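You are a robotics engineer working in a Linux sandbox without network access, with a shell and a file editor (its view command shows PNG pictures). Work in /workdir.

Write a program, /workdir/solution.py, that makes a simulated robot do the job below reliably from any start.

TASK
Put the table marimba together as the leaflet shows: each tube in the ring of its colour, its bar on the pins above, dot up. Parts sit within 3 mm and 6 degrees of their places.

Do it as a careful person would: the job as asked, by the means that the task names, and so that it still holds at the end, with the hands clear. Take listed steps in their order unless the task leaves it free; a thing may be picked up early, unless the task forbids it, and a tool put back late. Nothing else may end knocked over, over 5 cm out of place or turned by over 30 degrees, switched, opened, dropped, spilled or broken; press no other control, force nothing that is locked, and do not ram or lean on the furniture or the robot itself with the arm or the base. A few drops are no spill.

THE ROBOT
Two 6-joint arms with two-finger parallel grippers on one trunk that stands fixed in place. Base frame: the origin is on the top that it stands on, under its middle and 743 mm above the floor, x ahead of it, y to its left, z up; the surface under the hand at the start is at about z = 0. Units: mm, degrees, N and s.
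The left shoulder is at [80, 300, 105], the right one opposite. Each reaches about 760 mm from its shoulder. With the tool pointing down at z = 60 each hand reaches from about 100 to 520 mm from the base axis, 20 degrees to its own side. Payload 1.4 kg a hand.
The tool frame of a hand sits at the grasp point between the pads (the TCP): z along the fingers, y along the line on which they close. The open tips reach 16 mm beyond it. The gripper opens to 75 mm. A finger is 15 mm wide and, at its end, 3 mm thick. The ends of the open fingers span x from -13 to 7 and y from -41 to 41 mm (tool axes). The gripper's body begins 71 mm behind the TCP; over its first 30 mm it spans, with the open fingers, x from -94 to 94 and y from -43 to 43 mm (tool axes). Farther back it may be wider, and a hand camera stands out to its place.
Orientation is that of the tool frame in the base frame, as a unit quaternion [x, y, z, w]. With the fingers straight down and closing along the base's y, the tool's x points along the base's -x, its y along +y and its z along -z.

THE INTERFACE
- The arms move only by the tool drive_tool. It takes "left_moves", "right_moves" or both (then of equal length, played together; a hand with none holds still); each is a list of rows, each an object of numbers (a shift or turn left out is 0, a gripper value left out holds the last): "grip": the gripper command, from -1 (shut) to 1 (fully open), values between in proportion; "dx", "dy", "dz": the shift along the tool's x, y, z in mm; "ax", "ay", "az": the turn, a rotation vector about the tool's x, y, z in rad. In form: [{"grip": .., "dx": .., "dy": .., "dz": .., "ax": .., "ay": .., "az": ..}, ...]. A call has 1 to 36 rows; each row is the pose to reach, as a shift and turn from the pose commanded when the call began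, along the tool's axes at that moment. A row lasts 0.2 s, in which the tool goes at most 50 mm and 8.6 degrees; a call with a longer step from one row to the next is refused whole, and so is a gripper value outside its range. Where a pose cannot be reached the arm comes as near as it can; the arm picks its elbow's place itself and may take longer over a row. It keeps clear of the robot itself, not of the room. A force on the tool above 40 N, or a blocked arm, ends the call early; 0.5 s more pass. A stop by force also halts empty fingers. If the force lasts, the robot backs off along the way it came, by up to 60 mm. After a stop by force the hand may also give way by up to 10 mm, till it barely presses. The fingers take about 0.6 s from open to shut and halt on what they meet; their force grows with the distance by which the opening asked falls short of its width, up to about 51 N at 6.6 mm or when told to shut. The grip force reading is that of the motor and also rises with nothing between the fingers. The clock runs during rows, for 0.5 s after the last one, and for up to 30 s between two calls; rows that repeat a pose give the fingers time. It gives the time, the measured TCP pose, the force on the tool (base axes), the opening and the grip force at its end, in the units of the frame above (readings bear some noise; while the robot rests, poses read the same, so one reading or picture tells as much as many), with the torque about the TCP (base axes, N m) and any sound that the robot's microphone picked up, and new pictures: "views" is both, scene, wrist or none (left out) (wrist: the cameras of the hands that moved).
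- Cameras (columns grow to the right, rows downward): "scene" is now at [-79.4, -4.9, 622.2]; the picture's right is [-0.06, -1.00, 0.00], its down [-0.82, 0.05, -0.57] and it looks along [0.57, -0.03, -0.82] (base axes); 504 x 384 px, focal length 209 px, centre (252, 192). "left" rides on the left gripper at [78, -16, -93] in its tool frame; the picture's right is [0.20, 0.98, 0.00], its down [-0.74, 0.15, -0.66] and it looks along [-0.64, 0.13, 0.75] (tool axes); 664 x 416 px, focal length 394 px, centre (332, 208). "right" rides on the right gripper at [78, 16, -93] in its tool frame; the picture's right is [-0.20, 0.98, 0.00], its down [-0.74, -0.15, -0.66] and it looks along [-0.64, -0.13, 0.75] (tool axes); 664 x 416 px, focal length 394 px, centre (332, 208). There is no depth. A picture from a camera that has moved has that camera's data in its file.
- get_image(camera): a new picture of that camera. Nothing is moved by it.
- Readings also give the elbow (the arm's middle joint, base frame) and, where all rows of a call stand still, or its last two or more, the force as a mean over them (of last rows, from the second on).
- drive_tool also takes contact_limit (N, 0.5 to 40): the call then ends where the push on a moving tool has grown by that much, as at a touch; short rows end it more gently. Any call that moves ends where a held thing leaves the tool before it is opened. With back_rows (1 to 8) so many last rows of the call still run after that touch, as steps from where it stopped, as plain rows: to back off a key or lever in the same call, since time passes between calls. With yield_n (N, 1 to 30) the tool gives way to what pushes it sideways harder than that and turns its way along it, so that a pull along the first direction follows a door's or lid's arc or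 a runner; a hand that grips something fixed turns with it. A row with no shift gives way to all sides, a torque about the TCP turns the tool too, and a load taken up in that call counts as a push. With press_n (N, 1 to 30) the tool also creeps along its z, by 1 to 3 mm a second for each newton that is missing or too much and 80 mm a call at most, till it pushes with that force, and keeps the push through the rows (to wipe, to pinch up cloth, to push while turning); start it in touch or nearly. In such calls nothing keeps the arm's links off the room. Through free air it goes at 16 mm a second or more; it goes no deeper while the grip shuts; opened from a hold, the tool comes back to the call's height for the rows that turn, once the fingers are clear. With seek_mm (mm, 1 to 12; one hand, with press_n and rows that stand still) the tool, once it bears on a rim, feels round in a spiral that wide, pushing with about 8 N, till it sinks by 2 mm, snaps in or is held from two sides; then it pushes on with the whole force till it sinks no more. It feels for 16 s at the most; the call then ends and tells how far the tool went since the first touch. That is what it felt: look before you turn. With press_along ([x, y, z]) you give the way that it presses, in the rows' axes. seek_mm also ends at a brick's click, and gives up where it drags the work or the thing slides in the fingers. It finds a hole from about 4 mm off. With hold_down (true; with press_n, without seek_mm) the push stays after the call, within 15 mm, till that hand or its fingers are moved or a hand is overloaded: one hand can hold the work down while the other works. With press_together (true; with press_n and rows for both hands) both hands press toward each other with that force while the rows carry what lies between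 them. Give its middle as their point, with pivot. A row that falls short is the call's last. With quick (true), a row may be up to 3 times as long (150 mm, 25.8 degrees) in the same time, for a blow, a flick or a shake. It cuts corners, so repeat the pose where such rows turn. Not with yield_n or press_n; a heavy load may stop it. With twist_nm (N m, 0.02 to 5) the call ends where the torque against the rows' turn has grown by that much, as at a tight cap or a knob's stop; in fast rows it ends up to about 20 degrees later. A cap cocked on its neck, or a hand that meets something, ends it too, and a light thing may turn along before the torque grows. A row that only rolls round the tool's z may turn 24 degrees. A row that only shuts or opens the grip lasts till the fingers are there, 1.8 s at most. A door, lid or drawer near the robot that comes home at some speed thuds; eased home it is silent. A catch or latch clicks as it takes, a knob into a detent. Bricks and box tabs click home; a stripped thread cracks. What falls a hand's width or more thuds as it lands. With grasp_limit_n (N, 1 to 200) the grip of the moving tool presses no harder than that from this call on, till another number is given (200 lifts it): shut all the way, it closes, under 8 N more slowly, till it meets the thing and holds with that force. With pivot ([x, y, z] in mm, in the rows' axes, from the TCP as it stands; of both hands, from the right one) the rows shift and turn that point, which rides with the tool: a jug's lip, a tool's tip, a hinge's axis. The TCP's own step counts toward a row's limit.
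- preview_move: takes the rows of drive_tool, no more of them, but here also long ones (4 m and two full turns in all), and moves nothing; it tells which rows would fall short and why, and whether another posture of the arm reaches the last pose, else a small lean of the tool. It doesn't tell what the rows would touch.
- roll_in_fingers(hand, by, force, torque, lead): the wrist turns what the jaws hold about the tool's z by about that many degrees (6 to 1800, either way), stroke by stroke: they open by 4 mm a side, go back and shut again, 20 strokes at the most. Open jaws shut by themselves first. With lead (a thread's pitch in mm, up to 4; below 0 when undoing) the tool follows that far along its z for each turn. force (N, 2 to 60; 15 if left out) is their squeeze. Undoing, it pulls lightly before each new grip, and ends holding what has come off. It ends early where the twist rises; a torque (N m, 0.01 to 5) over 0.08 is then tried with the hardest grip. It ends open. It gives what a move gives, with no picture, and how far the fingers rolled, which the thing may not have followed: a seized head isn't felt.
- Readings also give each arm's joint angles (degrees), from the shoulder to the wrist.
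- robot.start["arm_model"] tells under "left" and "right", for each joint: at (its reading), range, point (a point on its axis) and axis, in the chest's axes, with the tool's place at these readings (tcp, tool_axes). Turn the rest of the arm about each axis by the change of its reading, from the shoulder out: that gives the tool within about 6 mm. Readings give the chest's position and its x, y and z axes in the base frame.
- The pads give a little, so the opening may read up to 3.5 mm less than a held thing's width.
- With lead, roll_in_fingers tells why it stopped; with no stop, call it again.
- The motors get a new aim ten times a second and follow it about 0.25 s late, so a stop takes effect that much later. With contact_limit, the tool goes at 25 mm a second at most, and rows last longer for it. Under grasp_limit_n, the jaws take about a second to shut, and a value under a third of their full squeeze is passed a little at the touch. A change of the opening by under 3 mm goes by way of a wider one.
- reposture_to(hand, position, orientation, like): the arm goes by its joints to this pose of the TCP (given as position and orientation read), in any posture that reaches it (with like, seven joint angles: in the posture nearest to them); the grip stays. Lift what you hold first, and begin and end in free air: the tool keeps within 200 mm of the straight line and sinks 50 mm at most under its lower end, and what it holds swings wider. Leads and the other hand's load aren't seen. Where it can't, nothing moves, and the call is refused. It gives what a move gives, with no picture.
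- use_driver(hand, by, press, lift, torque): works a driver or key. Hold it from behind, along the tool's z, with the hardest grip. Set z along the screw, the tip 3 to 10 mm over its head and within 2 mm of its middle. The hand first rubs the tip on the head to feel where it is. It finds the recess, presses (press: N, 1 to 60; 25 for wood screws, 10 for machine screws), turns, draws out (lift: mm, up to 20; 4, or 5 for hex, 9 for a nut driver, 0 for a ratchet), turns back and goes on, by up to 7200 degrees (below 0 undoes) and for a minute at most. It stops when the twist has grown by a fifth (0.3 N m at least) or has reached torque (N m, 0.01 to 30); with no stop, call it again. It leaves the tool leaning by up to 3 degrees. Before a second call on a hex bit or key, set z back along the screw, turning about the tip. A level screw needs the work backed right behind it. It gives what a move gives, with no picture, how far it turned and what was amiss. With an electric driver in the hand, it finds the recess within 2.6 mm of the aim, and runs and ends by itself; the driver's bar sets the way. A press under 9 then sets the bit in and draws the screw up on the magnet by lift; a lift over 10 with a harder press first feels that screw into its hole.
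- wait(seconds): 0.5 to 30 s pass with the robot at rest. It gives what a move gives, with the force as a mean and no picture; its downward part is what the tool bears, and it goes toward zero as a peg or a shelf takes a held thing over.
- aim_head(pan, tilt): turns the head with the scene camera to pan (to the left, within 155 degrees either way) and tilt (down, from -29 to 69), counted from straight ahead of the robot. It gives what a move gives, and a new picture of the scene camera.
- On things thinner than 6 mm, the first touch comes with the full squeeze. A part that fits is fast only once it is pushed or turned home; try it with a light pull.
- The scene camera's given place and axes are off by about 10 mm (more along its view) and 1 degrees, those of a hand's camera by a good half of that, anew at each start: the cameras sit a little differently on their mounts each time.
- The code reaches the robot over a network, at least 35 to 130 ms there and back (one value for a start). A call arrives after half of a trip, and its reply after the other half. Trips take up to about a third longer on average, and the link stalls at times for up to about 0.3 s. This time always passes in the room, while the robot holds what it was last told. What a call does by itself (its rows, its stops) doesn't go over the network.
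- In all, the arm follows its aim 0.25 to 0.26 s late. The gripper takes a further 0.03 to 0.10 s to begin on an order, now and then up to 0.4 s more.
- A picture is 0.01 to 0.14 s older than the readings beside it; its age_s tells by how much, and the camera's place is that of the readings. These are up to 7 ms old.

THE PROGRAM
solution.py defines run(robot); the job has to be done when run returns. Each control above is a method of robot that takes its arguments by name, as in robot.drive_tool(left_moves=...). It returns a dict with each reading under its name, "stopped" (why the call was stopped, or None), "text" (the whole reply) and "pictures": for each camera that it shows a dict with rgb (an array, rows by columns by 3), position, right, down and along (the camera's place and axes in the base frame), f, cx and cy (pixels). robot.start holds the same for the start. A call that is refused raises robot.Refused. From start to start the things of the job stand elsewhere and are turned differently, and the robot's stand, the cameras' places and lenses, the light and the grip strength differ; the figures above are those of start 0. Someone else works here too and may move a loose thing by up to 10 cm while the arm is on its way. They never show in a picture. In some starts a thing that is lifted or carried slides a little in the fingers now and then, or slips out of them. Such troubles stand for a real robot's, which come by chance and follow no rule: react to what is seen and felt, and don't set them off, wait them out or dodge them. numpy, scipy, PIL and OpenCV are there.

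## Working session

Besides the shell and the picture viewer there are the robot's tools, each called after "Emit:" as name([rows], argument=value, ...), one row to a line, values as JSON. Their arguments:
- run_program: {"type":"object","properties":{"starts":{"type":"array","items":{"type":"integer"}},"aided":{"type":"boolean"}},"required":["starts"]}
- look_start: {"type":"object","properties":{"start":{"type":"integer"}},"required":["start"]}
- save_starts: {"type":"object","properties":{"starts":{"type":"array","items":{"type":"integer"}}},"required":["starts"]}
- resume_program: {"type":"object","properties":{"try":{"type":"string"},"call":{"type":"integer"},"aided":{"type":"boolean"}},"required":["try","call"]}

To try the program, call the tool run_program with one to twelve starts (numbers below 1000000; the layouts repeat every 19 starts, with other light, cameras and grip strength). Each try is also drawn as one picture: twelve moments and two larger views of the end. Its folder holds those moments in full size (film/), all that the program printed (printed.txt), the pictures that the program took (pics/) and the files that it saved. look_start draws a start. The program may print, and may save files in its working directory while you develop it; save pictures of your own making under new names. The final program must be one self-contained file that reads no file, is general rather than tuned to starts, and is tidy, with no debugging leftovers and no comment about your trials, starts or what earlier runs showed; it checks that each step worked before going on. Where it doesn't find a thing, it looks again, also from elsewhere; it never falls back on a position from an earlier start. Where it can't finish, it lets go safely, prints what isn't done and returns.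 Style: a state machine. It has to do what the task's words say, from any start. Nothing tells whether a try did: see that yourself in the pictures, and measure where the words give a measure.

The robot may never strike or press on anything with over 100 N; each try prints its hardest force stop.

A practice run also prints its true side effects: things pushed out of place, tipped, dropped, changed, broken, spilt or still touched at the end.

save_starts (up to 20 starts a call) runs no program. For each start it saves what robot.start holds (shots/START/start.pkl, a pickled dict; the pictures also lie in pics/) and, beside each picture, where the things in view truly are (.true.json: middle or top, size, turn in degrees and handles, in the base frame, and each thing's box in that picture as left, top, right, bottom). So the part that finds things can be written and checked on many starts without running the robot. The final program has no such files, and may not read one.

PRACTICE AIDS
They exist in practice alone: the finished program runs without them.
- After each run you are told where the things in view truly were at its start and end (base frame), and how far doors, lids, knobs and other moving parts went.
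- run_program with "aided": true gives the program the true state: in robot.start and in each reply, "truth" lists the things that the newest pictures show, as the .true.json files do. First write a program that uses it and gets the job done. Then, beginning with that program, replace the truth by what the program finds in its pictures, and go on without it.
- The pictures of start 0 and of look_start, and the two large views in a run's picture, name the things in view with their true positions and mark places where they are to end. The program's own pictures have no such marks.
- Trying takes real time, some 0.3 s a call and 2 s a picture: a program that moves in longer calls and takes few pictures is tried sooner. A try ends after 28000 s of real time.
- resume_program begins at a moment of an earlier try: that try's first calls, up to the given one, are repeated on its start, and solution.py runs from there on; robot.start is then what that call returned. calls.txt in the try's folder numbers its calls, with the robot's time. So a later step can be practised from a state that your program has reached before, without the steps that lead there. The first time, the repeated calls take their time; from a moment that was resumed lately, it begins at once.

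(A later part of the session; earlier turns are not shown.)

```bash
cd /workdir; wc -l src/*.py; cat dev/mk.sh; ls dev; cat src/70_job.py
```

```text
   180 src/10_geometry.py
   231 src/20_fit.py
   146 src/30_models.py
   192 src/35_detect.py
    76 src/37_table.py
    74 src/40_chain.py
    66 src/45_belief.py
   250 src/47_things.py
   177 src/50_arm.py
   112 src/55_plan.py
   183 src/60_workplace.py
   280 src/65_planner.py
   390 src/70_job.py
  2357 total
#!/bin/bash
# usage: mk.sh extra.py ...
cd /workdir; cat src/*.py "$@" > solution.py; python -m py_compile solution.py && wc -l solution.py
_all.py
base.py
c1.py
cal1.py
cal2.py
calls.py
col.pkl
col1.py
crop.py
d1.py
d2.py
d3.py
d4.py
d5.py
d6.py
d7.py
d8.py
data.py
dim1.py
dim2.py
dim3.py
dim4.py
dv.py
e1.py
e10.py
e11.py
e12.py
e2.py
e3.py
e4.py
e5.py
e6.py
e7.py
e8.py
e9.py
ed.py
f1.py
fake.py
feas.py
feas2.py
fing1.py
fing2.py
fing3.py
grid.py
h1.py
h2.py
k1.py
k2.py
kin.py
lab.pkl
lab1.py
layouts.py
lib.py
log.py
lying.pkl
mk.sh
mont.py
p1.py
p2.py
p3.py
pl1.py
pl2.py
plot.py
r1.py
r2.py
r3.py
r4.py
r5.py
r6.py
r7.py
rp.py
s1.py
sfm1.py
sfm2.py
sn.py
snap.py
st1.py
st2.py
sub.py
t1.py
t10.py
t11.py
t12.py
t13.py
t14.py
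t2.py
t3.py
t4.py
t5.py
t6.py
t7.py
t8.py
t9.py
tb1.py
tb2.py
top.py
v1.py
v2.py
v3.py
vis0.py


# ---------------------------------------------------------------- the job

class Job:
    """The state machine. Each state is a method that returns the next one."""

    FINGERTIPS = np.array([[0, 25, 15], [0, -25, 15]], float)
    NUDGES = np.array([(0, 0, 0), (0, 0, 0), (1, 0, 0), (-1, 0, 0), (0, 1, 0), (0, -1, 0),
                       (1, 1, 0), (-1, -1, 0), (1, -1, 0), (-1, 1, 0)]) * 2.0
    MOST_STEPS, MOST_TROUBLES = 300, 16

    def __init__(self, robot):
        self.robot, self.work = robot, Workplace(robot)
        self.planner = Planner(self.work)
        self.errand, self.drag, self.calibrated = NO_ERRAND, NO_DRAG, False

    def run(self):
        state, troubles = self.wake, 0
        for _ in range(self.MOST_STEPS):
            try:
                state = state()
            except (Trouble, self.robot.Refused) as trouble:
                print(f"{state.__name__}: {trouble}")
                state, troubles = self.recover, troubles + 1
            if state is None:
                return
            if troubles > self.MOST_TROUBLES:
                break
        self.give_up()

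    # ---- moves that the states share

    def travel(self, arm, posture, **options):
        """Takes the arm to a posture, once the other arm is out of the way."""
        self.park(self.work.other(arm))
        if not self.try_travel(arm, posture, **options):
            raise Trouble(f"the {arm.side} arm has no clear way")

    def try_travel(self, arm, posture, **options):
        """Takes the arm to a posture if there is a clear way, and tells whether there was."""
        path = self.planner.path(arm, posture) if np.isfinite(posture).all() else None
        if path is not None:
            arm.ways.append(path)
            arm.drive(path[1:], **options)
            self.check_load(arm)
        return path is not None

    def park(self, *arms):
        """Folds the arms up; one that is hemmed in first goes back the way it came."""
        for arm in arms:
            while not arm.parked() and not self.try_travel(arm, arm.PARKED):
                if not arm.ways:
                    raise Trouble(f"the {arm.side} arm has no way back")
                arm.retrace()
            arm.ways.clear()

    def check_load(self, arm):
        if arm.load and not arm.holds():
            raise Trouble(f"the {arm.load.name} is not in the fingers")

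    def look_from(self, arm, lookouts):
        """Goes to the first of the lookouts that has a clear way, and returns the view from there."""
        self.park(self.work.other(arm))
        for _, posture in lookouts[:4]:
            if self.try_travel(arm, posture, opening=None if arm.load else 75, look=True):
                return self.work.hand_view(arm)
        raise Trouble(f"the {arm.side} arm has no place to look from")

    def look_at_frame(self, arm, around=None, **options):
        """Looks at the frame, above all at the seat of one part."""
        weights = 1 + 4 * (LANDMARKS[:, 0] == (np.nan if around is None else around.seat[0, 3]))
        points = apply(self.work.frame.place(), LANDMARKS)
        view = self.look_from(arm, self.planner.lookouts(arm, points, weights, **options))
        self.watch_load(arm, view)
        self.work.scan(view)
        return view

    def watch(self, arm, thing):
        """Fits a thing in the hand's picture, and fails if it is not there."""
        if self.work.track(self.work.hand_view(arm), thing) is False:
            thing.lose()
            raise Trouble(f"the {thing.name} is not where it was")

    def watch_load(self, arm, view):
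        if arm.load and not self.work.track_load(view, arm.load):
            raise Trouble(f"the {arm.load.name} has shifted in the fingers")

    def close_in(self, arm, thing, approach, stand_off, opening):
        """Brings the open fingers around a thing, aiming anew from each picture."""
        def goal(back):
            return thing.place() @ approach @ pose(-back * Z)

        self.travel(arm, arm.solve(goal(stand_off)), opening=opening, look=True)
        for back in (stand_off, 25):
            if back < stand_off:
                arm.settle(goal(back), self.FINGERTIPS, 2.0)
            before = goal(0)
            self.watch(arm, thing)
            if miss(before, goal(0), self.FINGERTIPS) > 25:
                raise Trouble(f"the {thing.name} has been moved")
        arm.line_to(goal(0), pace=0.6, touching=True)
        if miss(arm.place(), goal(0), self.FINGERTIPS) < 6:
            arm.settle(goal(0), self.FINGERTIPS, 1.2, 3)
        if miss(arm.place(), goal(0), self.FINGERTIPS) > 3.5:
            self.planner.snags.append(goal(0))
            raise Trouble(f"the fingers do not get around the {thing.name}")

    def back_off(self, arm, distance=60.0, **options):
        """Draws the hand back along its fingers."""
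        arm.line_to(arm.place() @ pose(-15 * Z), pace=0.6, touching=True)
        arm.drive([raised(arm, arm.place() @ pose((15 - distance) * Z), 0 * Z, 0)], **options)

    def lift_clear(self, arm):
        """Lifts a load that is over the frame out of any ring, and above the pins."""
        part = arm.load
        points = apply(inverse(self.work.frame.place()) @ part.place(), part.balls[:, :3])
        lowest = points[:, 2].argmin()
        rise = PIN_Z + 12 + part.balls[lowest, 3] - points[lowest, 2]
        if rise > 0 and np.all(np.abs(points[:, :2]) < (END_OUT, END_HALF), axis=1).any():
            key = apply(part.local, part.balls[lowest, :3])
            arm.drive([raised(arm, arm.place(), key, rise * n / 6) for n in range(1, 7)], pace=0.5)

    def let_go(self, arm, parent, place, covariance, opening):
        part, arm.load = arm.load, None
        part.put(parent, place, covariance)
        arm.set_opening(opening)
        self.back_off(arm, look=True)

    # ---- the states

    def wake(self):
        """Learns how the cameras sit on the hands, and folds the arms up out of the scene camera's view."""
        for arm in self.work.arms:
            if not arm.fit_fingers(arm.picture()):
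                print(f"The {arm.side} camera does not show its fingers well.")
            folded = np.r_[arm.q[0], arm.PARKED[1:]]
            arm.drive([arm.q - [0, 30, 0, 0, 0, 0], folded, arm.PARKED])
        return self.survey

    def survey(self):
        """Finds the frame, the wall and the leaflet with the scene camera."""
        work = self.work
        self.park(*work.arms)
        work.scenes.clear()
        for pan, tilt in ((0, 55), (25, 45), (-25, 45), (0, 68)):
            view = work.scene_view(pan, tilt)
            if not (work.frame.found and work.track(view, work.frame, SCENE_FIT)):
                work.find_frame(view, SCENE_FIT)
            work.map_table()
            work.fences = work.table.fences() or work.fences
            if work.frame.found and work.fences:
                return self.choose if self.calibrated else self.calibrate
        raise Trouble("the frame or the wall behind the table does not show")

    def calibrate(self):
        """Learns each arm's errors from views of the frame."""
        for arm in self.work.arms:
            for roll in ((-30, 30), (45, 110), (-110, -45)):
                self.look_at_frame(arm, roll=roll, height=190.0)
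        self.calibrated = True
        return self.survey

    def search(self):
        """Looks for lost parts with the hands' cameras, first where the table's map shows wood or nothing."""
        work = self.work
        points = np.r_[Table.GRID[1::3, 1::3].reshape(-1, 3) + 35 * Z, apply(work.frame.place(), LANDMARKS) + 25 * Z]
        unchecked = np.ones(len(points))
        for pan in (45, -45):
            work.scene_view(pan, 55)
        work.map_table()
        for _ in range(24):
            weights = work.prospects(points) * unchecked
            best = np.argsort(-weights)[:400]
            options = {arm: self.planner.lookouts(arm, points[best], weights[best]) or [(0, None)] for arm in work.arms}
            arm = max(options, key=lambda arm: options[arm][0][0] * (1 if arm.parked() else 1.6))
            view = self.look_from(arm, options[arm])
            work.scan(view)
            work.add_to_map(view)
            if all(part.found for part in work.parts):
                return self.choose
            eye = arm.camera.place()
            seen = sharpness(eye, view.picture, points) * ~hidden(eye[:3, 3], points, work.frame.obstacles())
            unchecked *= 1 - 0.9 * np.clip(2 * seen, 0, 1)
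        raise Trouble("not found: " + ", ".join(part.name for part in work.parts if not part.found))

    def choose(self):
        """Decides what comes next."""
        work, planner = self.work, self.planner
        fresh = work.scenes and all(arm.parked() for arm in work.arms)
        if not all(thing.found for thing in work.things):
            return self.search if fresh and work.frame.found else self.survey
        if not work.loose():
            return self.inspect
        part, frame = work.loose()[0], work.frame.place()
        if part.parent is work.frame and part.in_seat():
            return self.verify
        out_of_reach = planner.reach_cost(frame) > 5
        self.errand = NO_ERRAND if out_of_reach else planner.direct(part)
        if self.errand.cost < 18:
            return self.fetch
        if not fresh:
            return self.survey
        if out_of_reach:
            self.drag = planner.drag()
            if np.isinf(self.drag.cost):
                raise Trouble("the frame can't be brought within reach")
            in_the_way = planner.in_the_way(self.drag.poses)
            if not in_the_way:
                return self.drag_frame
            part = in_the_way[0]
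            self.errand = planner.relay(part, self.drag.poses[-1], planner.swept(self.drag.poses))
        else:
            self.errand = cheapest([self.errand, planner.relay(part, frame, [])])
        for remedy in (planner.rescue, planner.make_room):
            if self.errand.cost > (2 * DEAD_END if out_of_reach else DEAD_END):
                self.errand = remedy(part)
        if np.isinf(self.errand.cost):
            part.lose()
            raise Trouble(f"no hand can take the {part.name} to its place")
        return self.fetch

    def drag_frame(self):
        """Pulls the frame nearer by an end board."""
        frame, (_, arm, grasp, poses) = self.work.frame, self.drag
        self.look_at_frame(arm, then=arm.solve(poses[0] @ grasp @ pose(-35 * Z)))
        if miss(frame.place(), poses[0], FOOTPRINT) > 15:
            return self.choose
        self.close_in(arm, frame, grasp, 35, BOARD_OPENING)
        arm.set_opening(0)
        if abs(arm.opening + 2 - (END_OUT - END_IN)) > 4:
            raise Trouble("the fingers have missed the end board")
        hold = inverse(frame.place()) @ arm.place()
        arm.drive(arm.solve(poses[1:] @ hold), pace=0.3, touching=True)
        frame.put(None, flat_pose(*apply(arm.place() @ inverse(hold), 0 * Z)[:2], 0, yaw_of(poses[-1])), resting(poses[-1], 12, 5))
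        arm.line_to(arm.place(), touching=True)
        arm.set_opening(BOARD_OPENING)
        self.back_off(arm, 45)
        self.look_at_frame(arm, then=arm.q)
        return self.choose

    def fetch(self):
        """Takes the errand's part."""
        work, (_, part, arm, grasp, approach, opening, width, spot) = self.work, self.errand
        before = [thing.place() for thing in work.things]
        points = part.place()[:3, 3] + np.r_[[0 * Z], circle(0 * Z, 70, ANY, 8).points]
        then = arm.solve(part.place() @ approach @ pose(-STAND_OFF * Z))
        work.scan(self.look_from(arm, self.planner.lookouts(arm, points, np.r_[8, np.ones(8)], then)))
        if not all(thing.stays_at(T) for thing, T in zip(work.things, before)):
            return self.choose
        self.close_in(arm, part, approach, STAND_OFF, opening)
        arm.set_opening(0)
        if abs(arm.opening + 1.5 - width) > 4:
            self.planner.snags.append(arm.place())
            arm.set_opening(opening)
            raise Trouble(f"the fingers have missed the {part.name}")
        part.last_seen = part.place()
        part.put(arm, inverse(grasp), carried(grasp, spread((2, 0.7, 2), (1.0, 0.7, 1.0))))
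        arm.load = part
        arm.line_to(pose(30 * Z) @ arm.place(), pace=0.6)
        self.check_load(arm)
        work.scenes.clear()
        self.lift_clear(arm)
        return self.seat if spot is None else self.set_down

    def set_down(self):
        """Puts the held part on the table."""
        work, arm = self.work, self.errand.arm
        part = arm.load
        work.track_load(work.hand_view(arm), part)
        place = self.planner.setting_down(arm, self.errand.spot)
        self.travel(arm, arm.solve(pose(30 * Z) @ place @ inverse(part.local)), look=True)
        work.track_load(work.hand_view(arm), part)
        keys = apply(part.local, part.keys)
        arm.settle(pose(6 * Z) @ place @ inverse(part.local), keys, 1.5)
        arm.line_to(pose(-1.5 * Z) @ place @ inverse(part.local), pace=0.3, touching=True)
        self.let_go(arm, None, place, resting(place, 3, 2), arm.opening + 14)
        self.watch(arm, part)
        return self.choose

    def seat(self):
        """Puts the held part into its seat: lines it up just above, feels it in, and lets it down."""
        work, frame, arm = self.work, self.work.frame, self.errand.arm
        part = arm.load

        def goal(height, nudge=0.0):
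            return pose(height * Z + nudge) @ frame.place() @ part.seat @ spin @ inverse(part.local)

        for attempt in range(4):
            (cost,), (spin,) = self.planner.seating(arm, part, inverse(part.local)[None], frame.place())
            if np.isinf(cost):
                return self.set_down
            above, keys = goal(part.entry + HOVER), apply(part.local, part.keys)
            rise = PIN_Z + 22 - apply(above, keys)[:, 2].min()
            self.travel(arm, raised(arm, above, keys.mean(axis=0), rise), look=True)
            view = work.hand_view(arm)
            self.watch_load(arm, view)
            seen = work.track(view, frame)
            if seen is False or seen is None and attempt == 0:
                self.look_at_frame(arm, around=part, then=arm.q, height=115.0)
            elif miss(above, goal(part.entry + HOVER), np.r_[keys, self.FINGERTIPS]) < 8:
                break
        else:
            raise Trouble(f"the seat of the {part.name} does not show")
        arm.settle(goal(part.entry + HOVER), keys, 1.5)
        for nudge in self.NUDGES:
            for n in range(4):
                view = work.hand_view(arm)
                self.watch_load(arm, view)
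                self.watch(arm, frame)
                keys = apply(part.local, part.keys)
                off = miss(arm.place(), goal(part.entry + HOVER, nudge), keys)
                arm.settle(goal(part.entry + HOVER, nudge), keys, 0.6, 5)
                if off < 3:
                    break
            arm.line_to(goal(part.entry - 9, nudge), pace=0.3, touching=True)
            if (apply(arm.place(), keys) - apply(goal(part.entry - 9), keys))[:, 2].max() < 4.5:
                break
            arm.line_to(goal(part.entry + HOVER), pace=0.5)
        else:
            raise Trouble(f"the {part.name} does not go in")
        release = part.release(inverse(part.local))
        arm.line_to(goal(release - 1, nudge), pace=0.5, touching=True)
        self.check_load(arm)
        if (apply(arm.place(), keys) - apply(goal(release), keys))[:, 2].max() > 8:
            raise Trouble(f"the {part.name} is stuck")
        self.let_go(arm, frame, part.seat @ spin, spread(1.5, 1.5), RELEASE_OPENING)
        return self.verify

    def verify(self):
        """Checks that the part sits in its seat, with more looks if the first does not show that."""
        work, part = self.work, self.work.loose()[0]
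        arm = min(work.arms, key=lambda arm: np.linalg.norm(arm.place()[:3, 3] - part.place()[:3, 3]))
        for look in range(3):
            view = self.look_at_frame(arm, around=part) if look else work.hand_view(arm)
            seen = part.found and work.track(view, work.frame) and work.track(view, part)
            if seen and part.parent is work.frame and part.in_seat():
                work.frame.seated.append(part)
                print(f"The {part.name} is in place.")
                return self.choose
        if not seen:
            part.lose()
        raise Trouble(f"the {part.name} does not sit right")

    def inspect(self):
        """Takes a last look at the bars and clears the hands away."""
        work = self.work
        view = self.look_at_frame(self.errand.arm)
        for part in work.parts[5:]:
            place = part.local
            work.frame.seated.remove(part)
            if work.track(view, part) is False or miss(part.local, place, part.keys) > 5:
                part.put(work.frame, place, spread(1.5, 1.5))
                return self.verify
            work.frame.seated.append(part)
        self.park(*work.arms)
        print("The marimba is put together.")

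    def recover(self):
        """Gets the hands free and away, so that the job can go on from a new survey."""
        work = self.work
        for arm in work.arms:
            if arm.holds():
                self.errand = self.errand._replace(spot=None)
                self.lift_clear(arm)
                return self.set_down
            if arm.load:
                arm.load.lose()
                arm.load = None
            if arm.opening < BOARD_OPENING - 3:
                arm.set_opening(BOARD_OPENING)
            if min(room_for(arm, arm.q, work.obstacles(arm), arm.opening)) < 20:
                self.back_off(arm, 45)
        return self.survey

    def give_up(self):
        """Puts down what is held, clears the hands away and tells what is left."""
        for _ in range(3):
            try:
                if self.recover() == self.set_down:
                    self.set_down()
                self.park(*self.work.arms)
                break
            except (Trouble, self.robot.Refused) as trouble:
                print(f"giving up: {trouble}")
        print("Not in place:", ", ".join(part.name for part in self.work.loose()))


def run(robot):
    Job(robot).run()
```

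```bash
cd /workdir; cat src/65_planner.py src/47_things.py
```

```text
# An errand takes a part to a spot on the table or, for None, to its seat. The open tool comes to approach,
# and shuts on the width, which brings it to grasp (both in the part's axes).
Errand = namedtuple("Errand", "cost part arm grasp approach opening width spot")
# A drag leads the frame through poses with the tool at grasp (the frame's axes).
Drag = namedtuple("Drag", "cost arm grasp poses")
DEAD_END = 200.0
NO_ERRAND, NO_DRAG = Errand(np.inf, *[None] * 7), Drag(np.inf, *[None] * 3)


def plain_errand(cost, part, arm, g, approach, spot=None):
    return Errand(cost, part, arm, part.grasps[g], approach, part.opening(approach), part.width, spot)


def cheapest(options):
    return min(options, key=lambda option: option.cost)


def shortened(path, clear):
    """The path without the postures that can be skipped."""
    kept = [0]
    while kept[-1] < len(path) - 1:
        skips = (n for n in range(len(path) - 1, kept[-1] + 1, -1) if clear(path[[kept[-1], n]]))
        kept.append(next(skips, kept[-1] + 1))
    return path[kept]


class Planner:
    """Chooses arms, grasps, spots and viewpoints. Costs tell how awkward they are."""

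    HAND_POINTS = np.array([(0, 0, 0), (-90, 0, -70), (0, 60, -70)], float)

    def __init__(self, work):
        self.work, self.rng = work, np.random.default_rng(0)
        self.snags = []

    def snag_costs(self, tools):
        """Costs that keep the hand away from the poses in which a grasp has failed."""
        offsets = (apply(tools, self.HAND_POINTS) - apply(snag, self.HAND_POINTS) for snag in self.snags)
        return sum(25 * np.exp(-(np.linalg.norm(offset, axis=-1).max(axis=-1) / 35) ** 2) for offset in offsets)

    def picking(self, arm, part, place, *ignored, slanted=True):
        """For each grasp: the cost of taking the part from a place, and the tool's best pose in the part's axes."""
        obstacles = self.work.obstacles(arm, part, *ignored)
        best, approaches = np.full(len(part.grasps), np.inf), part.grasps.copy()
        for slant, slant_cost in part.slants if slanted else part.slants[:1]:
            index = np.flatnonzero(best > slant_cost + 1)
            centres = pose(part.grasps[index, :3, 3])
            tools = part.spins[:, None] @ centres @ slant @ inverse(centres) @ part.grasps[index]
            at = place @ tools
            stretch = np.array([at, at @ pose(-STAND_OFF * Z), pose(30 * Z) @ at])
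            costs = stretch_costs(arm, stretch, obstacles, part.opening(slant)) + slant_cost + self.snag_costs(at)
            better = costs.min(axis=0) < best[index]
            best[index[better]] = costs.min(axis=0)[better]
            approaches[index[better]] = tools[costs.argmin(axis=0), np.arange(len(index))][better]
        return best, approaches

    def seating(self, arm, part, grasps, frame, rough=False):
        """For each grasp: the cost of seating the part, and its best spin."""
        at = frame @ part.seat @ part.spins[:, None] @ grasps
        stretch = np.array([pose((part.entry + HOVER) * Z) @ at, pose(part.release(grasps)[:, None] * Z) @ at])
        obstacles = None
        if not rough:
            earlier = self.work.parts[:self.work.parts.index(part)]
            inside = [solid for other in earlier for solid in moved(other.seat, other.solids)] + Frame.solids
            obstacles = self.work.obstacles(arm, self.work.frame, part, *earlier) + moved(frame, inside)
        costs = stretch_costs(arm, stretch, obstacles, RELEASE_OPENING, -1.0) + (tilt_of(grasps) / 25) ** 2
        if not rough:
            lens = arm.outlook()
            Q = apply(inverse(stretch[0] @ arm.camera.local) @ frame, LANDMARKS)
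            costs += 6 * np.exp(-(lens.open_at(lens.project(Q)) & (Q[..., 2] > 30)).sum(axis=-1) / 3)
        return costs.min(axis=0), part.spins[costs.argmin(axis=0)]

    def seat_costs(self, part, frame, rough=False):
        return np.array([self.seating(arm, part, part.grasps, frame, rough)[0] for arm in self.work.arms]) + part.grasp_costs

    def direct(self, part):
        """The errand that takes the part straight to its seat."""
        seats, options = self.seat_costs(part, self.work.frame.place()), [NO_ERRAND]
        for arm, seat in zip(self.work.arms, seats):
            costs, approaches = self.picking(arm, part, part.place())
            g = (costs + seat).argmin()
            options.append(plain_errand(costs[g] + seat[g], part, arm, g, approaches[g]))
        return cheapest(options)

    def free_spots(self, part, rests, avoid):
        """Poses for the part on bare table, always drawn in the same order, and how crowded each is."""
        work, table, rng = self.work, self.work.table, np.random.default_rng(0)
        room = table.room(table.seen & ~table.bare) * table.within(np.array(work.footholds))
        cells = rng.permutation(table.GRID.reshape(-1, 3))
        yaws, ways = rng.uniform(0, 360, len(cells)), rng.integers(len(rests), size=len(cells))
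        index = np.flatnonzero(table.at(table.bare & (room > 35), cells))[:2000]
        spots = flat_pose(*cells[index].T, yaws[index]) @ rests[ways[index]]
        points = apply(spots, part.balls[:, :3])
        obstacles = MAST + work.fences + work.solids(part) + avoid + [s for arm in work.arms for s in arm_foot(arm)]
        gaps = (clearance(points, obstacles, 110.0) - part.balls[:, 3]).min(axis=1)
        free = (gaps > 30) & (table.at(room, points).min(axis=1) > 30)
        return spots[free], 3 * np.clip(1 - gaps[free] / 90, 0, 1)

    def relay(self, part, frame, avoid):
        """The first errand on the easiest way, by spots on the table, to the seat in the frame at that pose."""
        arms, best = self.work.arms, NO_ERRAND
        picks = [self.picking(arm, part, part.place()) for arm in arms]
        first = np.array([costs for costs, _ in picks]) + part.grasp_costs / 2
        seats = self.seat_costs(part, frame)
        spots, crowding = self.free_spots(part, part.rests[:1] if part.upright() else part.rests, avoid)
        holds = []
        for n in range(1, min(len(spots), 240) + 1):
            if np.isinf(first.min()) or best.cost < 12 + n / 5:
                break
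            holds.append([self.picking(arm, part, spots[n - 1], slanted=False)[0] for arm in arms])
            if n % 40 == 0 or n == len(spots):
                there = np.array(holds).reshape(n, -1)
                hops = np.array([(there + costs + np.tile(part.grasp_costs, 2) / 2).min(axis=1) for costs in there]) + 6
                onward = np.minimum((there + seats.ravel()).min(axis=1), DEAD_END) + crowding[:n]
                for _ in range(3):
                    onward = np.minimum(onward, (hops + onward).min(axis=1) + crowding[:n])
                costs = first + np.array(holds) + onward[:, None, None]
                k, a, g = np.unravel_index(costs.argmin(), costs.shape)
                best = plain_errand(costs[k, a, g], part, arms[a], g, picks[a][1][g], spots[k])
        return best

    def rescue(self, part):
        """The errand that gets hold of a badly lying part in any way, with the fingers barely open."""
        options = [NO_ERRAND]
        for arm, (grasps, width) in itertools.product(self.work.arms, part.last_resorts()):
            at, opening = part.place() @ grasps, width + 9
            stretch = np.array([at @ pose(-back * Z) for back in (0, 20, 45, STAND_OFF)] + [pose(30 * Z) @ at])
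            costs = stretch_costs(arm, stretch, self.work.obstacles(arm, part), opening, 1.5, 1.0) + self.snag_costs(at)
            costs += part.looseness(grasps)
            g = costs.argmin()
            options.append(Errand(costs[g], part, arm, grasps[g], grasps[g], opening, width, None))
        return cheapest(options)

    def make_room(self, part):
        """The errand that takes away one of the neighbours which keep both hands from the part."""
        work, points = self.work, apply(part.place(), part.balls[:, :3])
        neighbours = sorted(set(work.loose()) - {part}, key=lambda other: clearance(points, other.obstacles(), 200.0).min())
        for n in range(1, min(len(neighbours), 4) + 1):
            if any(np.isfinite(self.picking(arm, part, part.place(), *neighbours[:n])[0].min()) for arm in work.arms):
                keep_free = [cylinder(*part.place()[:2, 3], 0, 100, 120)]
                return cheapest(self.relay(other, work.frame.place(), keep_free) for other in neighbours[:n])
        return NO_ERRAND

    def setting_down(self, arm, spot):
        """The pose for what the arm holds: the spot if that can be reached, else a free one, else where it came from."""
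        part = arm.load
        spots, costs = (values[:120] for values in self.free_spots(part, part.rests, []))
        costs = costs + 10 * (spots[:, 2, 2] < 0.9)
        if spot is not None:
            spots, costs = np.r_[[spot], spots], np.r_[-20, costs]
        places, leaning = part.layings(spots)
        at = places @ inverse(part.local)
        stretch = np.array([at, at @ pose(-40 * Z), pose(30 * Z) @ at])
        costs = stretch_costs(arm, stretch, self.work.obstacles(arm), arm.opening + 14, most_askew=0.7) + costs[:, None] + leaning
        if not np.isfinite(costs).any():
            return part.last_seen
        return places[np.unravel_index(costs.argmin(), costs.shape)]

    def reach_cost(self, frame):
        """How awkward the worst of the seats that are left would be with the frame at that pose."""
        loose = self.work.loose()
        bars = [part for part in loose if isinstance(part, Bar)]
        return max(self.seat_costs(part, frame, rough=True).min() for part in {loose[0], *bars[::2], loose[-1]})

    def swept(self, poses):
        return [solid for T in poses for solid in moved(T, [box((-END_OUT, -END_HALF, 0), (END_OUT, END_HALF, PIN_Z))])]

    def in_the_way(self, poses):
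        """The parts that the frame would meet."""
        first, later = self.swept(poses[:1]), self.swept(poses[1:])
        gaps = {part: [(clearance(apply(part.place(), part.balls[:, :3]), solids) - part.balls[:, 3]).min()
                       for solids in (first, later)] for part in self.work.loose()}
        return [part for part, (now, then) in gaps.items() if then < min(20, now - 3)]

    def drag(self):
        """The least pull at an end board that brings every seat within easy reach."""
        work, table, start = self.work, self.work.table, self.work.frame.place()
        room = table.room(table.seen & ~table.bare)
        fixed = MAST + work.fences + [solid for arm in work.arms for solid in arm_foot(arm)]
        best = NO_DRAG
        for end, swerve in itertools.product((1, -1), range(-105, 106, 15)):
            poses = trail(start, end, yaw_of(start) + 90 * (1 - end) + swerve, 15)
            points = apply(poses, FOOTPRINT)
            gaps = np.minimum(clearance(points, fixed), table.at(room, points)).min(axis=1)
            grasps = np.array([flat_pose(end * HANDLE, 0, 0, side) @ pinch(0 * Z, pitch, 0 * Z)
                               for side in (90, -90) for pitch in range(-20, 41, 10)])
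            grasps = pose((SHELF_Z + 2.5 - tip_height(grasps))[:, None] * Z) @ grasps
            for n in range(2, len(poses)):
                stretch = np.r_[poses[:n + 1, None] @ grasps, poses[[0, n], None] @ grasps @ pose(-35 * Z)]
                obstacles = [work.obstacles(arm, work.frame, *work.frame.seated) for arm in work.arms]
                holds = np.array([stretch_costs(arm, stretch, solids, BOARD_OPENING) for arm, solids in zip(work.arms, obstacles)])
                cost = holds.min() / 2 + n / 4 + abs(swerve) / 90 + 1.5 * len(self.in_the_way(poses[:n + 1]))
                if gaps[n] < min(22, gaps[0] - 6) or cost >= best.cost:
                    break
                a, g = np.unravel_index(holds.argmin(), holds.shape)
                best = cheapest([best, Drag(cost + 2 * self.reach_cost(poses[n]), work.arms[a], grasps[g], poses[:n + 1])])
        return best

    def candidate_paths(self, arm, goal):
        """The straight way and many that rise or swerve, the shortest first.

        A load is best kept level, low and in the open.
        """
        ends, n = np.array([arm.q, goal]), 400
        sizes = np.r_[0, self.rng.uniform(0.05, 1, n - 1)][:, None, None]
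        rises = self.rng.uniform((0, -40, -30, -20, 0, 0), (0, 0, 20, 10, 0, 0), (n, 2, 6))
        swerves = self.rng.normal(size=(n, 3, 6)) * (10, 15, 15, 15, 20, 20)
        swerves *= self.rng.random((n, 3, 1)) < [[0.2], [0.5], [0.2]]
        vias = ends + sizes * rises
        vias = np.stack([vias[:, 0], vias.mean(axis=1), vias[:, 1]], axis=1) + sizes * swerves
        vias = np.clip(vias, np.minimum(arm.chain.low + 3, ends.min(axis=0)), np.maximum(arm.chain.high - 3, ends.max(axis=0)))
        paths = np.concatenate([np.tile(ends[0], (n, 1, 1)), vias, np.tile(ends[1], (n, 1, 1))], axis=1)
        costs = travel_cost(paths[:, 1:], paths[:, :-1]).sum(axis=1) + sway(arm, vias).max(axis=1)
        if arm.load:
            points = arm.tool(vias)[..., :3, 3]
            costs += (points[..., 2] / 4 - clearance(points, self.work.fences, 170.0) / 2).mean(axis=1)
        return paths[np.argsort(costs)]

    def winding_path(self, arm, goal, clear):
        """A way found by growing a tree of clear steps from either end, or None."""
        trees, bounds = ([[arm.q]], [[goal]]), np.array([arm.q, goal, arm.PARKED])
        low = np.maximum(bounds.min(axis=0) - (20, 40, 30, 30, 20, 30), arm.chain.low)
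        high = np.minimum(bounds.max(axis=0) + (20, 10, 30, 10, 20, 30), arm.chain.high)

        def nearest(tree, q):
            return tree[travel_cost(np.array([way[-1] for way in tree]), q).argmin()]

        for n in range(3000):
            target = self.rng.uniform(low, high)
            way = nearest(trees[n % 2], target)
            step = way[-1] + (target - way[-1]) * min(1, self.rng.uniform(5, 35) / travel_cost(way[-1], target))
            if clear([way[-1], step]):
                trees[n % 2].append(way + [step])
                other = nearest(trees[1 - n % 2], step)
                if clear([step, other[-1]]):
                    path = np.array(way + [step] + other[::-1])
                    return shortened(path[::-1] if n % 2 else path, clear)
        return None

    def path(self, arm, goal):
        """Postures that lead to the goal clear of everything and above whatever may be on the table, or None."""
        obstacles, ends = self.work.obstacles(arm), np.array([arm.q, goal])
        standing = [TUBE_LENGTHS[part.index] for part in self.work.loose() if isinstance(part, Tube) and part is not arm.load]
        end_gaps, end_heights = room_for(arm, ends, obstacles, arm.opening, arm.load)
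        end_tips = arm.tool(ends)[:, :3, 3]

        def clear(path, wanted=15, slope=0.05, floor=40):
            q = densified(path, 2.5)
            if arm.chain.margin(q).min() < min(2.0, arm.chain.margin(ends).min()) - 0.1:
                return False
            away = np.linalg.norm(arm.tool(q)[:, None, :3, 3] - end_tips, axis=2)
            gaps, heights = room_for(arm, q, obstacles, arm.opening, arm.load)
            return (np.all(gaps > np.minimum(wanted, (end_gaps - 3 + slope * away).min(axis=1)))
                    and np.all(heights > np.minimum(floor, (end_heights - 3 + 2 * slope * away).min(axis=1))))

        paths = self.candidate_paths(arm, goal)
        for demands in ((30, 0.2, 20 + max([35] + standing)), ()):
            for path in paths:
                if clear(path, *demands):
                    return path
        return self.winding_path(arm, goal, clear)

    def lookouts(self, arm, points, weights, then=None, roll=(-110, 110), height=135.0):
        """Safe postures from which the hand's camera sees much of the points, best first: (gain, posture)."""
        q = self.rng.uniform((-115, -45, 25, 10, 35, roll[0]), (130, 55, 140, 85, 145, roll[1]), (5000, 6))
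        if then is not None:
            q[2000:] = then + self.rng.normal(size=(3000, 6)) * (12, 18, 18, 20, 20, 30)
        q = q[(arm.chain.margin(q) > 3) & (np.abs(arm.chain.tool(q)[:, 2, 3] - height - 130) < 130) & (sway(arm, q) < 22)]
        cameras = arm.tool(q) @ arm.camera.local
        seen = sharpness(cameras, arm.outlook(), points)
        detours = travel_cost(arm.q, q) / 1000 + (0 if then is None else travel_cost(q, then) / 120)
        order = np.argsort(-(seen @ weights) * np.exp(-detours))[:400]
        obstacles = self.work.obstacles(arm)
        gaps, heights = room_for(arm, q[order], obstacles, arm.opening, arm.load)
        order = order[(gaps > 40) & (heights > height)][:30]
        screens = MAST + moved(self.work.frame.place(), FRAME_SOLIDS) + arm_foot(arm)
        gains = [(seen[i] * ~hidden(cameras[i, :3, 3], points, screens)) @ weights * np.exp(-detours[i]) for i in order]
        return sorted(zip(gains, q[order]), key=lambda option: -option[0])


# ---------------------------------------------------------------- the things of the job

PICK_OPENING, RELEASE_OPENING, BOARD_OPENING = 50.0, 46.0, 32.0


def resting(T, shift, degrees):
    """The covariance, in its own axes, of a thing that rests on the table in the pose T."""
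    return carried(pose(rotation=T[:3, :3].T), spread((shift, shift, 0.3), (0.05, 0.05, degrees)))


def pinch(point, pitch, spot):
    """The tool, tipped about its closing line, with the spot between its pads at the point."""
    return pose(point) @ turned(Y, 180 - pitch) @ pose(-np.array(spot))


def around(axis, points, spins, depths):
    """Tool poses in the axes of a long thing: at points on its axis, from the sides, with the fingertips past it."""
    upright = turned(Y, 90.0 * axis[2])
    tools = np.array([upright @ pinch(0 * Z, pitch, (0, 0, 16 - depth)) @ turned(Z, way)
                      for pitch in np.arange(-48, 49, 12.0) for depth in depths for way in (0.0, 180.0)])
    return (pose(points)[:, None, None] @ turned(axis, spins)[:, None] @ tools).reshape(-1, 4, 4)


def about(point, T):
    return pose(point) @ T @ pose(-point)


def tip_height(tool):
    """The height of the fingertips' lowest corner."""
    return apply(tool, [(7, 0, 16), (-5, 0, 16), (-17, 0, 2)])[..., 2].min(axis=-1)


class Thing(Body):
    """A rigid thing with its solids and its edges. found tells whether its pose is known."""

    found, last_seen = False, None

    def lose(self):
        if self.found:
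            self.found, self.last_seen = False, self.place()

    def stays_at(self, T):
        now = self.place()
        return self.found and np.linalg.norm(now[:3, 3] - T[:3, 3]) < 20 and angle_between(now[:3, 2], T[:3, 2]) < 8

    def obstacles(self):
        return moved(self.place(), self.solids) if self.found else []

    def slack(self):
        """The covariance of a push that the thing may have had."""
        if self.parent is None:
            return resting(self.local, 10, 7) + (0 if self.upright() else spread(6, 6))
        if isinstance(self.parent, Frame):
            return spread(5, 5)
        return carried(inverse(self.local), spread((6, 1, 6), (3, 8, 4)))

    def upright(self):
        return True

    def shows_its_colour(self, picture, T):
        """Whether the picture has the right colours for the thing at that pose; None if it does not tell."""
        return True


class Frame(Thing):
    name, solids = "frame", FRAME_SOLIDS + PINS

    def __init__(self, belief):
        super().__init__(belief)
        self.seated = []

    def obstacles(self):
        """While the frame is lost, all the room where it may be counts."""
        if self.found or self.last_seen is None:
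            return super().obstacles()
        return moved(self.last_seen, [box((-END_OUT - 100, -END_HALF - 100, 0), (END_OUT + 100, END_HALF + 100, PIN_Z))])

    def edges(self, eye):
        """Its own edges and, counting less, those of the parts in it."""
        models = [frame_edges(eye)]
        for part in self.seated:
            model = placed(part.local, part.edges(apply(inverse(part.local), eye)))
            models.append(model._replace(length=0.3 * model.length))
        return joined(models)


class Part(Thing):
    """A tube or a bar.

    rests are its poses on the table, the proper one first. grasps are tool poses in its axes, spins
    the turns that leave it as it is, and slants the ways in which the closing fingers may stand
    askew, each with a cost. seat is its pose in the frame; it enters the seat at the height entry
    over that, and the points keys lead the way.
    """

    width = 2 * BAR_HALF

    def __init__(self, belief, index):
        super().__init__(belief)
        self.index, self.name = index, f"{COLOURS[index]} {type(self).__name__.lower()}"

    def upright(self):
        """Whether the part rests on the table the right way up."""
        return self.place()[2, 2] > 0.995 and abs(self.place()[2, 3] - self.rests[0, 2, 3]) < 3

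    def looseness(self, grasps):
        """A cost for holding the part far from its middle, or with the very fingertips."""
        reach = apply(inverse(grasps), self.balls[:, :3].mean(axis=0))
        return (reach[:, 0] / 25) ** 2 + np.maximum(reach[:, 2], 0) / 8

    def in_seat(self):
        """Whether the part, riding on the frame, is well within what the task allows."""
        off = inverse(self.seat) @ self.local
        return np.linalg.norm(off[:3, 3]) < 2.8 and angle_between(off[:3, 2], Z) < 4.5

    def upside_down(self):
        return False

    def painted(self, picture, T, points):
        paint = paint_at(picture, T, points)
        return None if paint is None else paint == self.index


class Tube(Part):
    spins, slants = turned(Z, np.arange(0, 360, 10.0)), [(np.eye(4), 0)]
    deep = [pinch(-COLLAR_HEIGHT / 2 * Z, pitch, (-6, 0, -6)) for pitch in np.arange(-50, 61, 5.0)]
    shallow = [pinch(-COLLAR_HEIGHT / 2 * Z, pitch, (-3, 0, 2)) for pitch in np.arange(-112.5, 113, 7.5)]
    grasps, grasp_costs = np.array(deep + shallow), np.r_[np.zeros(len(deep)), np.full(len(shallow), 3.0)]

    def __init__(self, belief, index):
        super().__init__(belief, index)
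        length = TUBE_LENGTHS[index]
        slope = np.degrees((COLLAR_RADIUS - TUBE_RADIUS) / (length - 15))
        self.rests = np.array([pose(length * Z), pose((length / 2, 0, COLLAR_RADIUS + 0.6)) @ turned(Y, 90 - slope)])
        self.seat = pose((seat_x(index), 0, SHELF_Z + COLLAR_RISE))
        self.entry, self.keys = length - COLLAR_RISE, np.array([-length * Z])
        self.solids = [cylinder(0, 0, -COLLAR_HEIGHT, 0, COLLAR_RADIUS), cylinder(0, 0, -length, 0, TUBE_RADIUS)]
        self.balls = np.array([[0, 0, -z, TUBE_RADIUS] for z in np.linspace(8, length - TUBE_RADIUS, 5)])

    def edges(self, eye):
        return tube_edges(eye, self.index)

    def shows_its_colour(self, picture, T):
        return self.painted(picture, T, collar_swatch(inverse(T)[:3, 3]))

    def opening(self, approach):
        return PICK_OPENING

    def release(self, grasps):
        """How high over its seat the part is let go, so that the fingertips stay off the frame."""
        return np.maximum(0, 2.5 - COLLAR_RISE - tip_height(grasps))

    def last_resorts(self):
        """More grasps, for a part that lies badly, in groups with the width that they take."""
        spins, body = np.arange(0, 360, 10.0), np.linspace(10 - TUBE_LENGTHS[self.index], -26, 5)[:, None] * Z
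        return [(around(Z, body, spins, (3, 6, 11)), 2 * TUBE_RADIUS),
                (around(Z, [-COLLAR_HEIGHT / 2 * Z], spins, (3, 6, 11)), self.width)]

    def layings(self, spots):
        """The poses in which the part may be let go to end up at each spot, and their costs."""
        return spots[:, None] @ self.spins, 0

    def fallen(self, picture, table, camera):
        """Guesses at the part's pose if it has fallen. The picture table is blind to all known things."""
        yield from spot_fallen_tubes(table, camera, self.index, 21)
        yield from spot_fallen_tubes(picture, camera, self.index, SHELF_Z + 21)


class Bar(Part):
    spins = turned(Z, np.array([0.0, 180.0]))
    slants = [(pose(abs(lean) / 3 * Z, turn(Z, yaw) @ turn(X, lean)), abs(yaw) / 4 + abs(lean) / 3) for yaw, lean in
              [(0, 0), (0, 6), (0, -6), (12, 0), (-12, 0), (0, 11), (0, -11), (12, 6), (12, -6), (-12, 6), (-12, -6),
               (24, 0), (-24, 0), (24, 6), (24, -6), (-24, 6), (-24, -6)]]
    ways = np.array(list(itertools.product(np.arange(-25, 41, 5.0), np.arange(-60, 61, 12.0))))
    grasps = np.array([pinch((along, 0, 2.5 - BAR_THICK - tip_height(pinch(0 * Z, pitch, 0 * Z))), pitch, 0 * Z)
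                       for pitch, along in ways])
    grasp_costs = ((ways[:, 1] + 4) / 20) ** 2
    rests = np.array([pose(BAR_THICK * Z), turned(X, 180.0)])

    def __init__(self, belief, index):
        super().__init__(belief, index)
        half = BAR_LENGTHS[index] / 2
        self.seat = flat_pose(seat_x(index), 0, RAIL_Z + BAR_THICK, 90)
        self.entry = PIN_Z - RAIL_Z
        self.keys = np.array([(side * NODE * 2 * half, 0, -BAR_THICK) for side in (1, -1)])
        self.solids = [box((-half, -BAR_HALF, -BAR_THICK), (half, BAR_HALF, 0))]
        self.balls = np.array([[x, y, -7.5, 7.5] for x in np.linspace(7 - half, half - 7, 7) for y in (-11, 11)])

    def edges(self, eye):
        return bar_edges(eye, self.index)

    def shows_its_colour(self, picture, T):
        """The upper side has its dot, and the underside is plain."""
        rise = unit(inverse(T)[:3, 3])[2]
        if rise > 0.2:
            return self.painted(picture, T, DOT_SWATCH)
        uv = picture.project(apply(T, DOT_SWATCH + [[(x, 0, -BAR_THICK)] for x in (-24, 0, 24)]))
        if rise > -0.25 or not picture.open_at(uv).all():
            return None
        return bool(np.linalg.norm((0.5, -1, 0.5) @ picture.colours(uv).mean(axis=1)) < 6)

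    def upside_down(self):
        return self.place()[2, 2] < -0.6

    def looseness(self, grasps):
        """A bar that has to be turned over is best held by one end, with the fingers pointing to the other."""
        if not self.upside_down():
            return super().looseness(grasps)
        along = grasps[:, 0, 3]
        return 30 - np.abs(along) / 4 + 20 * np.sign(along) * grasps[:, 0, 2] + 30 * np.abs(grasps[:, 2, 1])

    def topplings(self, grasp):
        """Ways to lay down a bar that is held by an end from its underside: tool poses about its place of rest.

        The other end stands on the table, and the bar turns between the pads as the hand comes down.
        """
        end, pad = np.sign(grasp[0, 3]), apply(grasp, 9 * Z)
        foot = np.array([-end * BAR_LENGTHS[self.index] / 2, 0, -BAR_THICK])
        share = np.linspace(0, 1, 8)[:, None]
        swings = share * (angle_between(grasp[:3, 2], -Z) - np.array([25, 0, -20]))
        return about(foot, turned(Y, -end * (72 - 67 * share))) @ about(pad, turned(Y, -end * swings)) @ grasp

    def opening(self, approach):
        return PICK_OPENING + 22 * abs(approach[0, 1])

    def release(self, grasps):
        return np.zeros(np.shape(grasps)[:-2])

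    def last_resorts(self):
        points = [(x, 0, -BAR_THICK / 2) for x in np.arange(-60, 61, 15.0)]
        for roll in (0, 15, -15, 30, -30, 45, -45, 90):
            sides, corner = np.abs(turn(X, float(roll))[1, 1:]), np.abs(turn(X, float(roll))[2, 1:]) @ (BAR_HALF, -BAR_THICK / 2)
            depths = np.array([4, 8]) + max(corner, 0) * (roll < 90)
            yield around(X, points, (roll, roll + 180.0), depths), sides @ (self.width, BAR_THICK)

    def layings(self, spots):
        leans = np.repeat(np.arange(-54, 55, 18.0), 2)
        places = spots[:, None] @ turned(X, leans) @ np.tile(self.spins, (7, 1, 1))
        places[..., 2, 3] -= apply(places, corners(self.solids[0]))[..., 2].min(axis=-1)
        return places, np.abs(leans) / 4

    def fallen(self, picture, table, camera):
        for index, T in itertools.chain(*(spot_bars(picture, camera, level + 25) for level in (0, SHELF_Z))):
            if index == self.index:
                yield from (T @ turned(X, roll) @ turned(Y, slope) for roll in (-40, 0, 40) for slope in (-18, 0, 18))
        for T in spot_strips(table, camera, 12, BAR_LENGTHS[self.index], 30):
            yield from (T @ turned(X, 180.0) @ turned(Y, slope) for slope in (-12, 0, 12))
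            yield from (T @ pose(BAR_HALF * Z) @ turned(X, roll) @ pose(BAR_THICK / 2 * Z) for roll in (90.0, -90.0))
```

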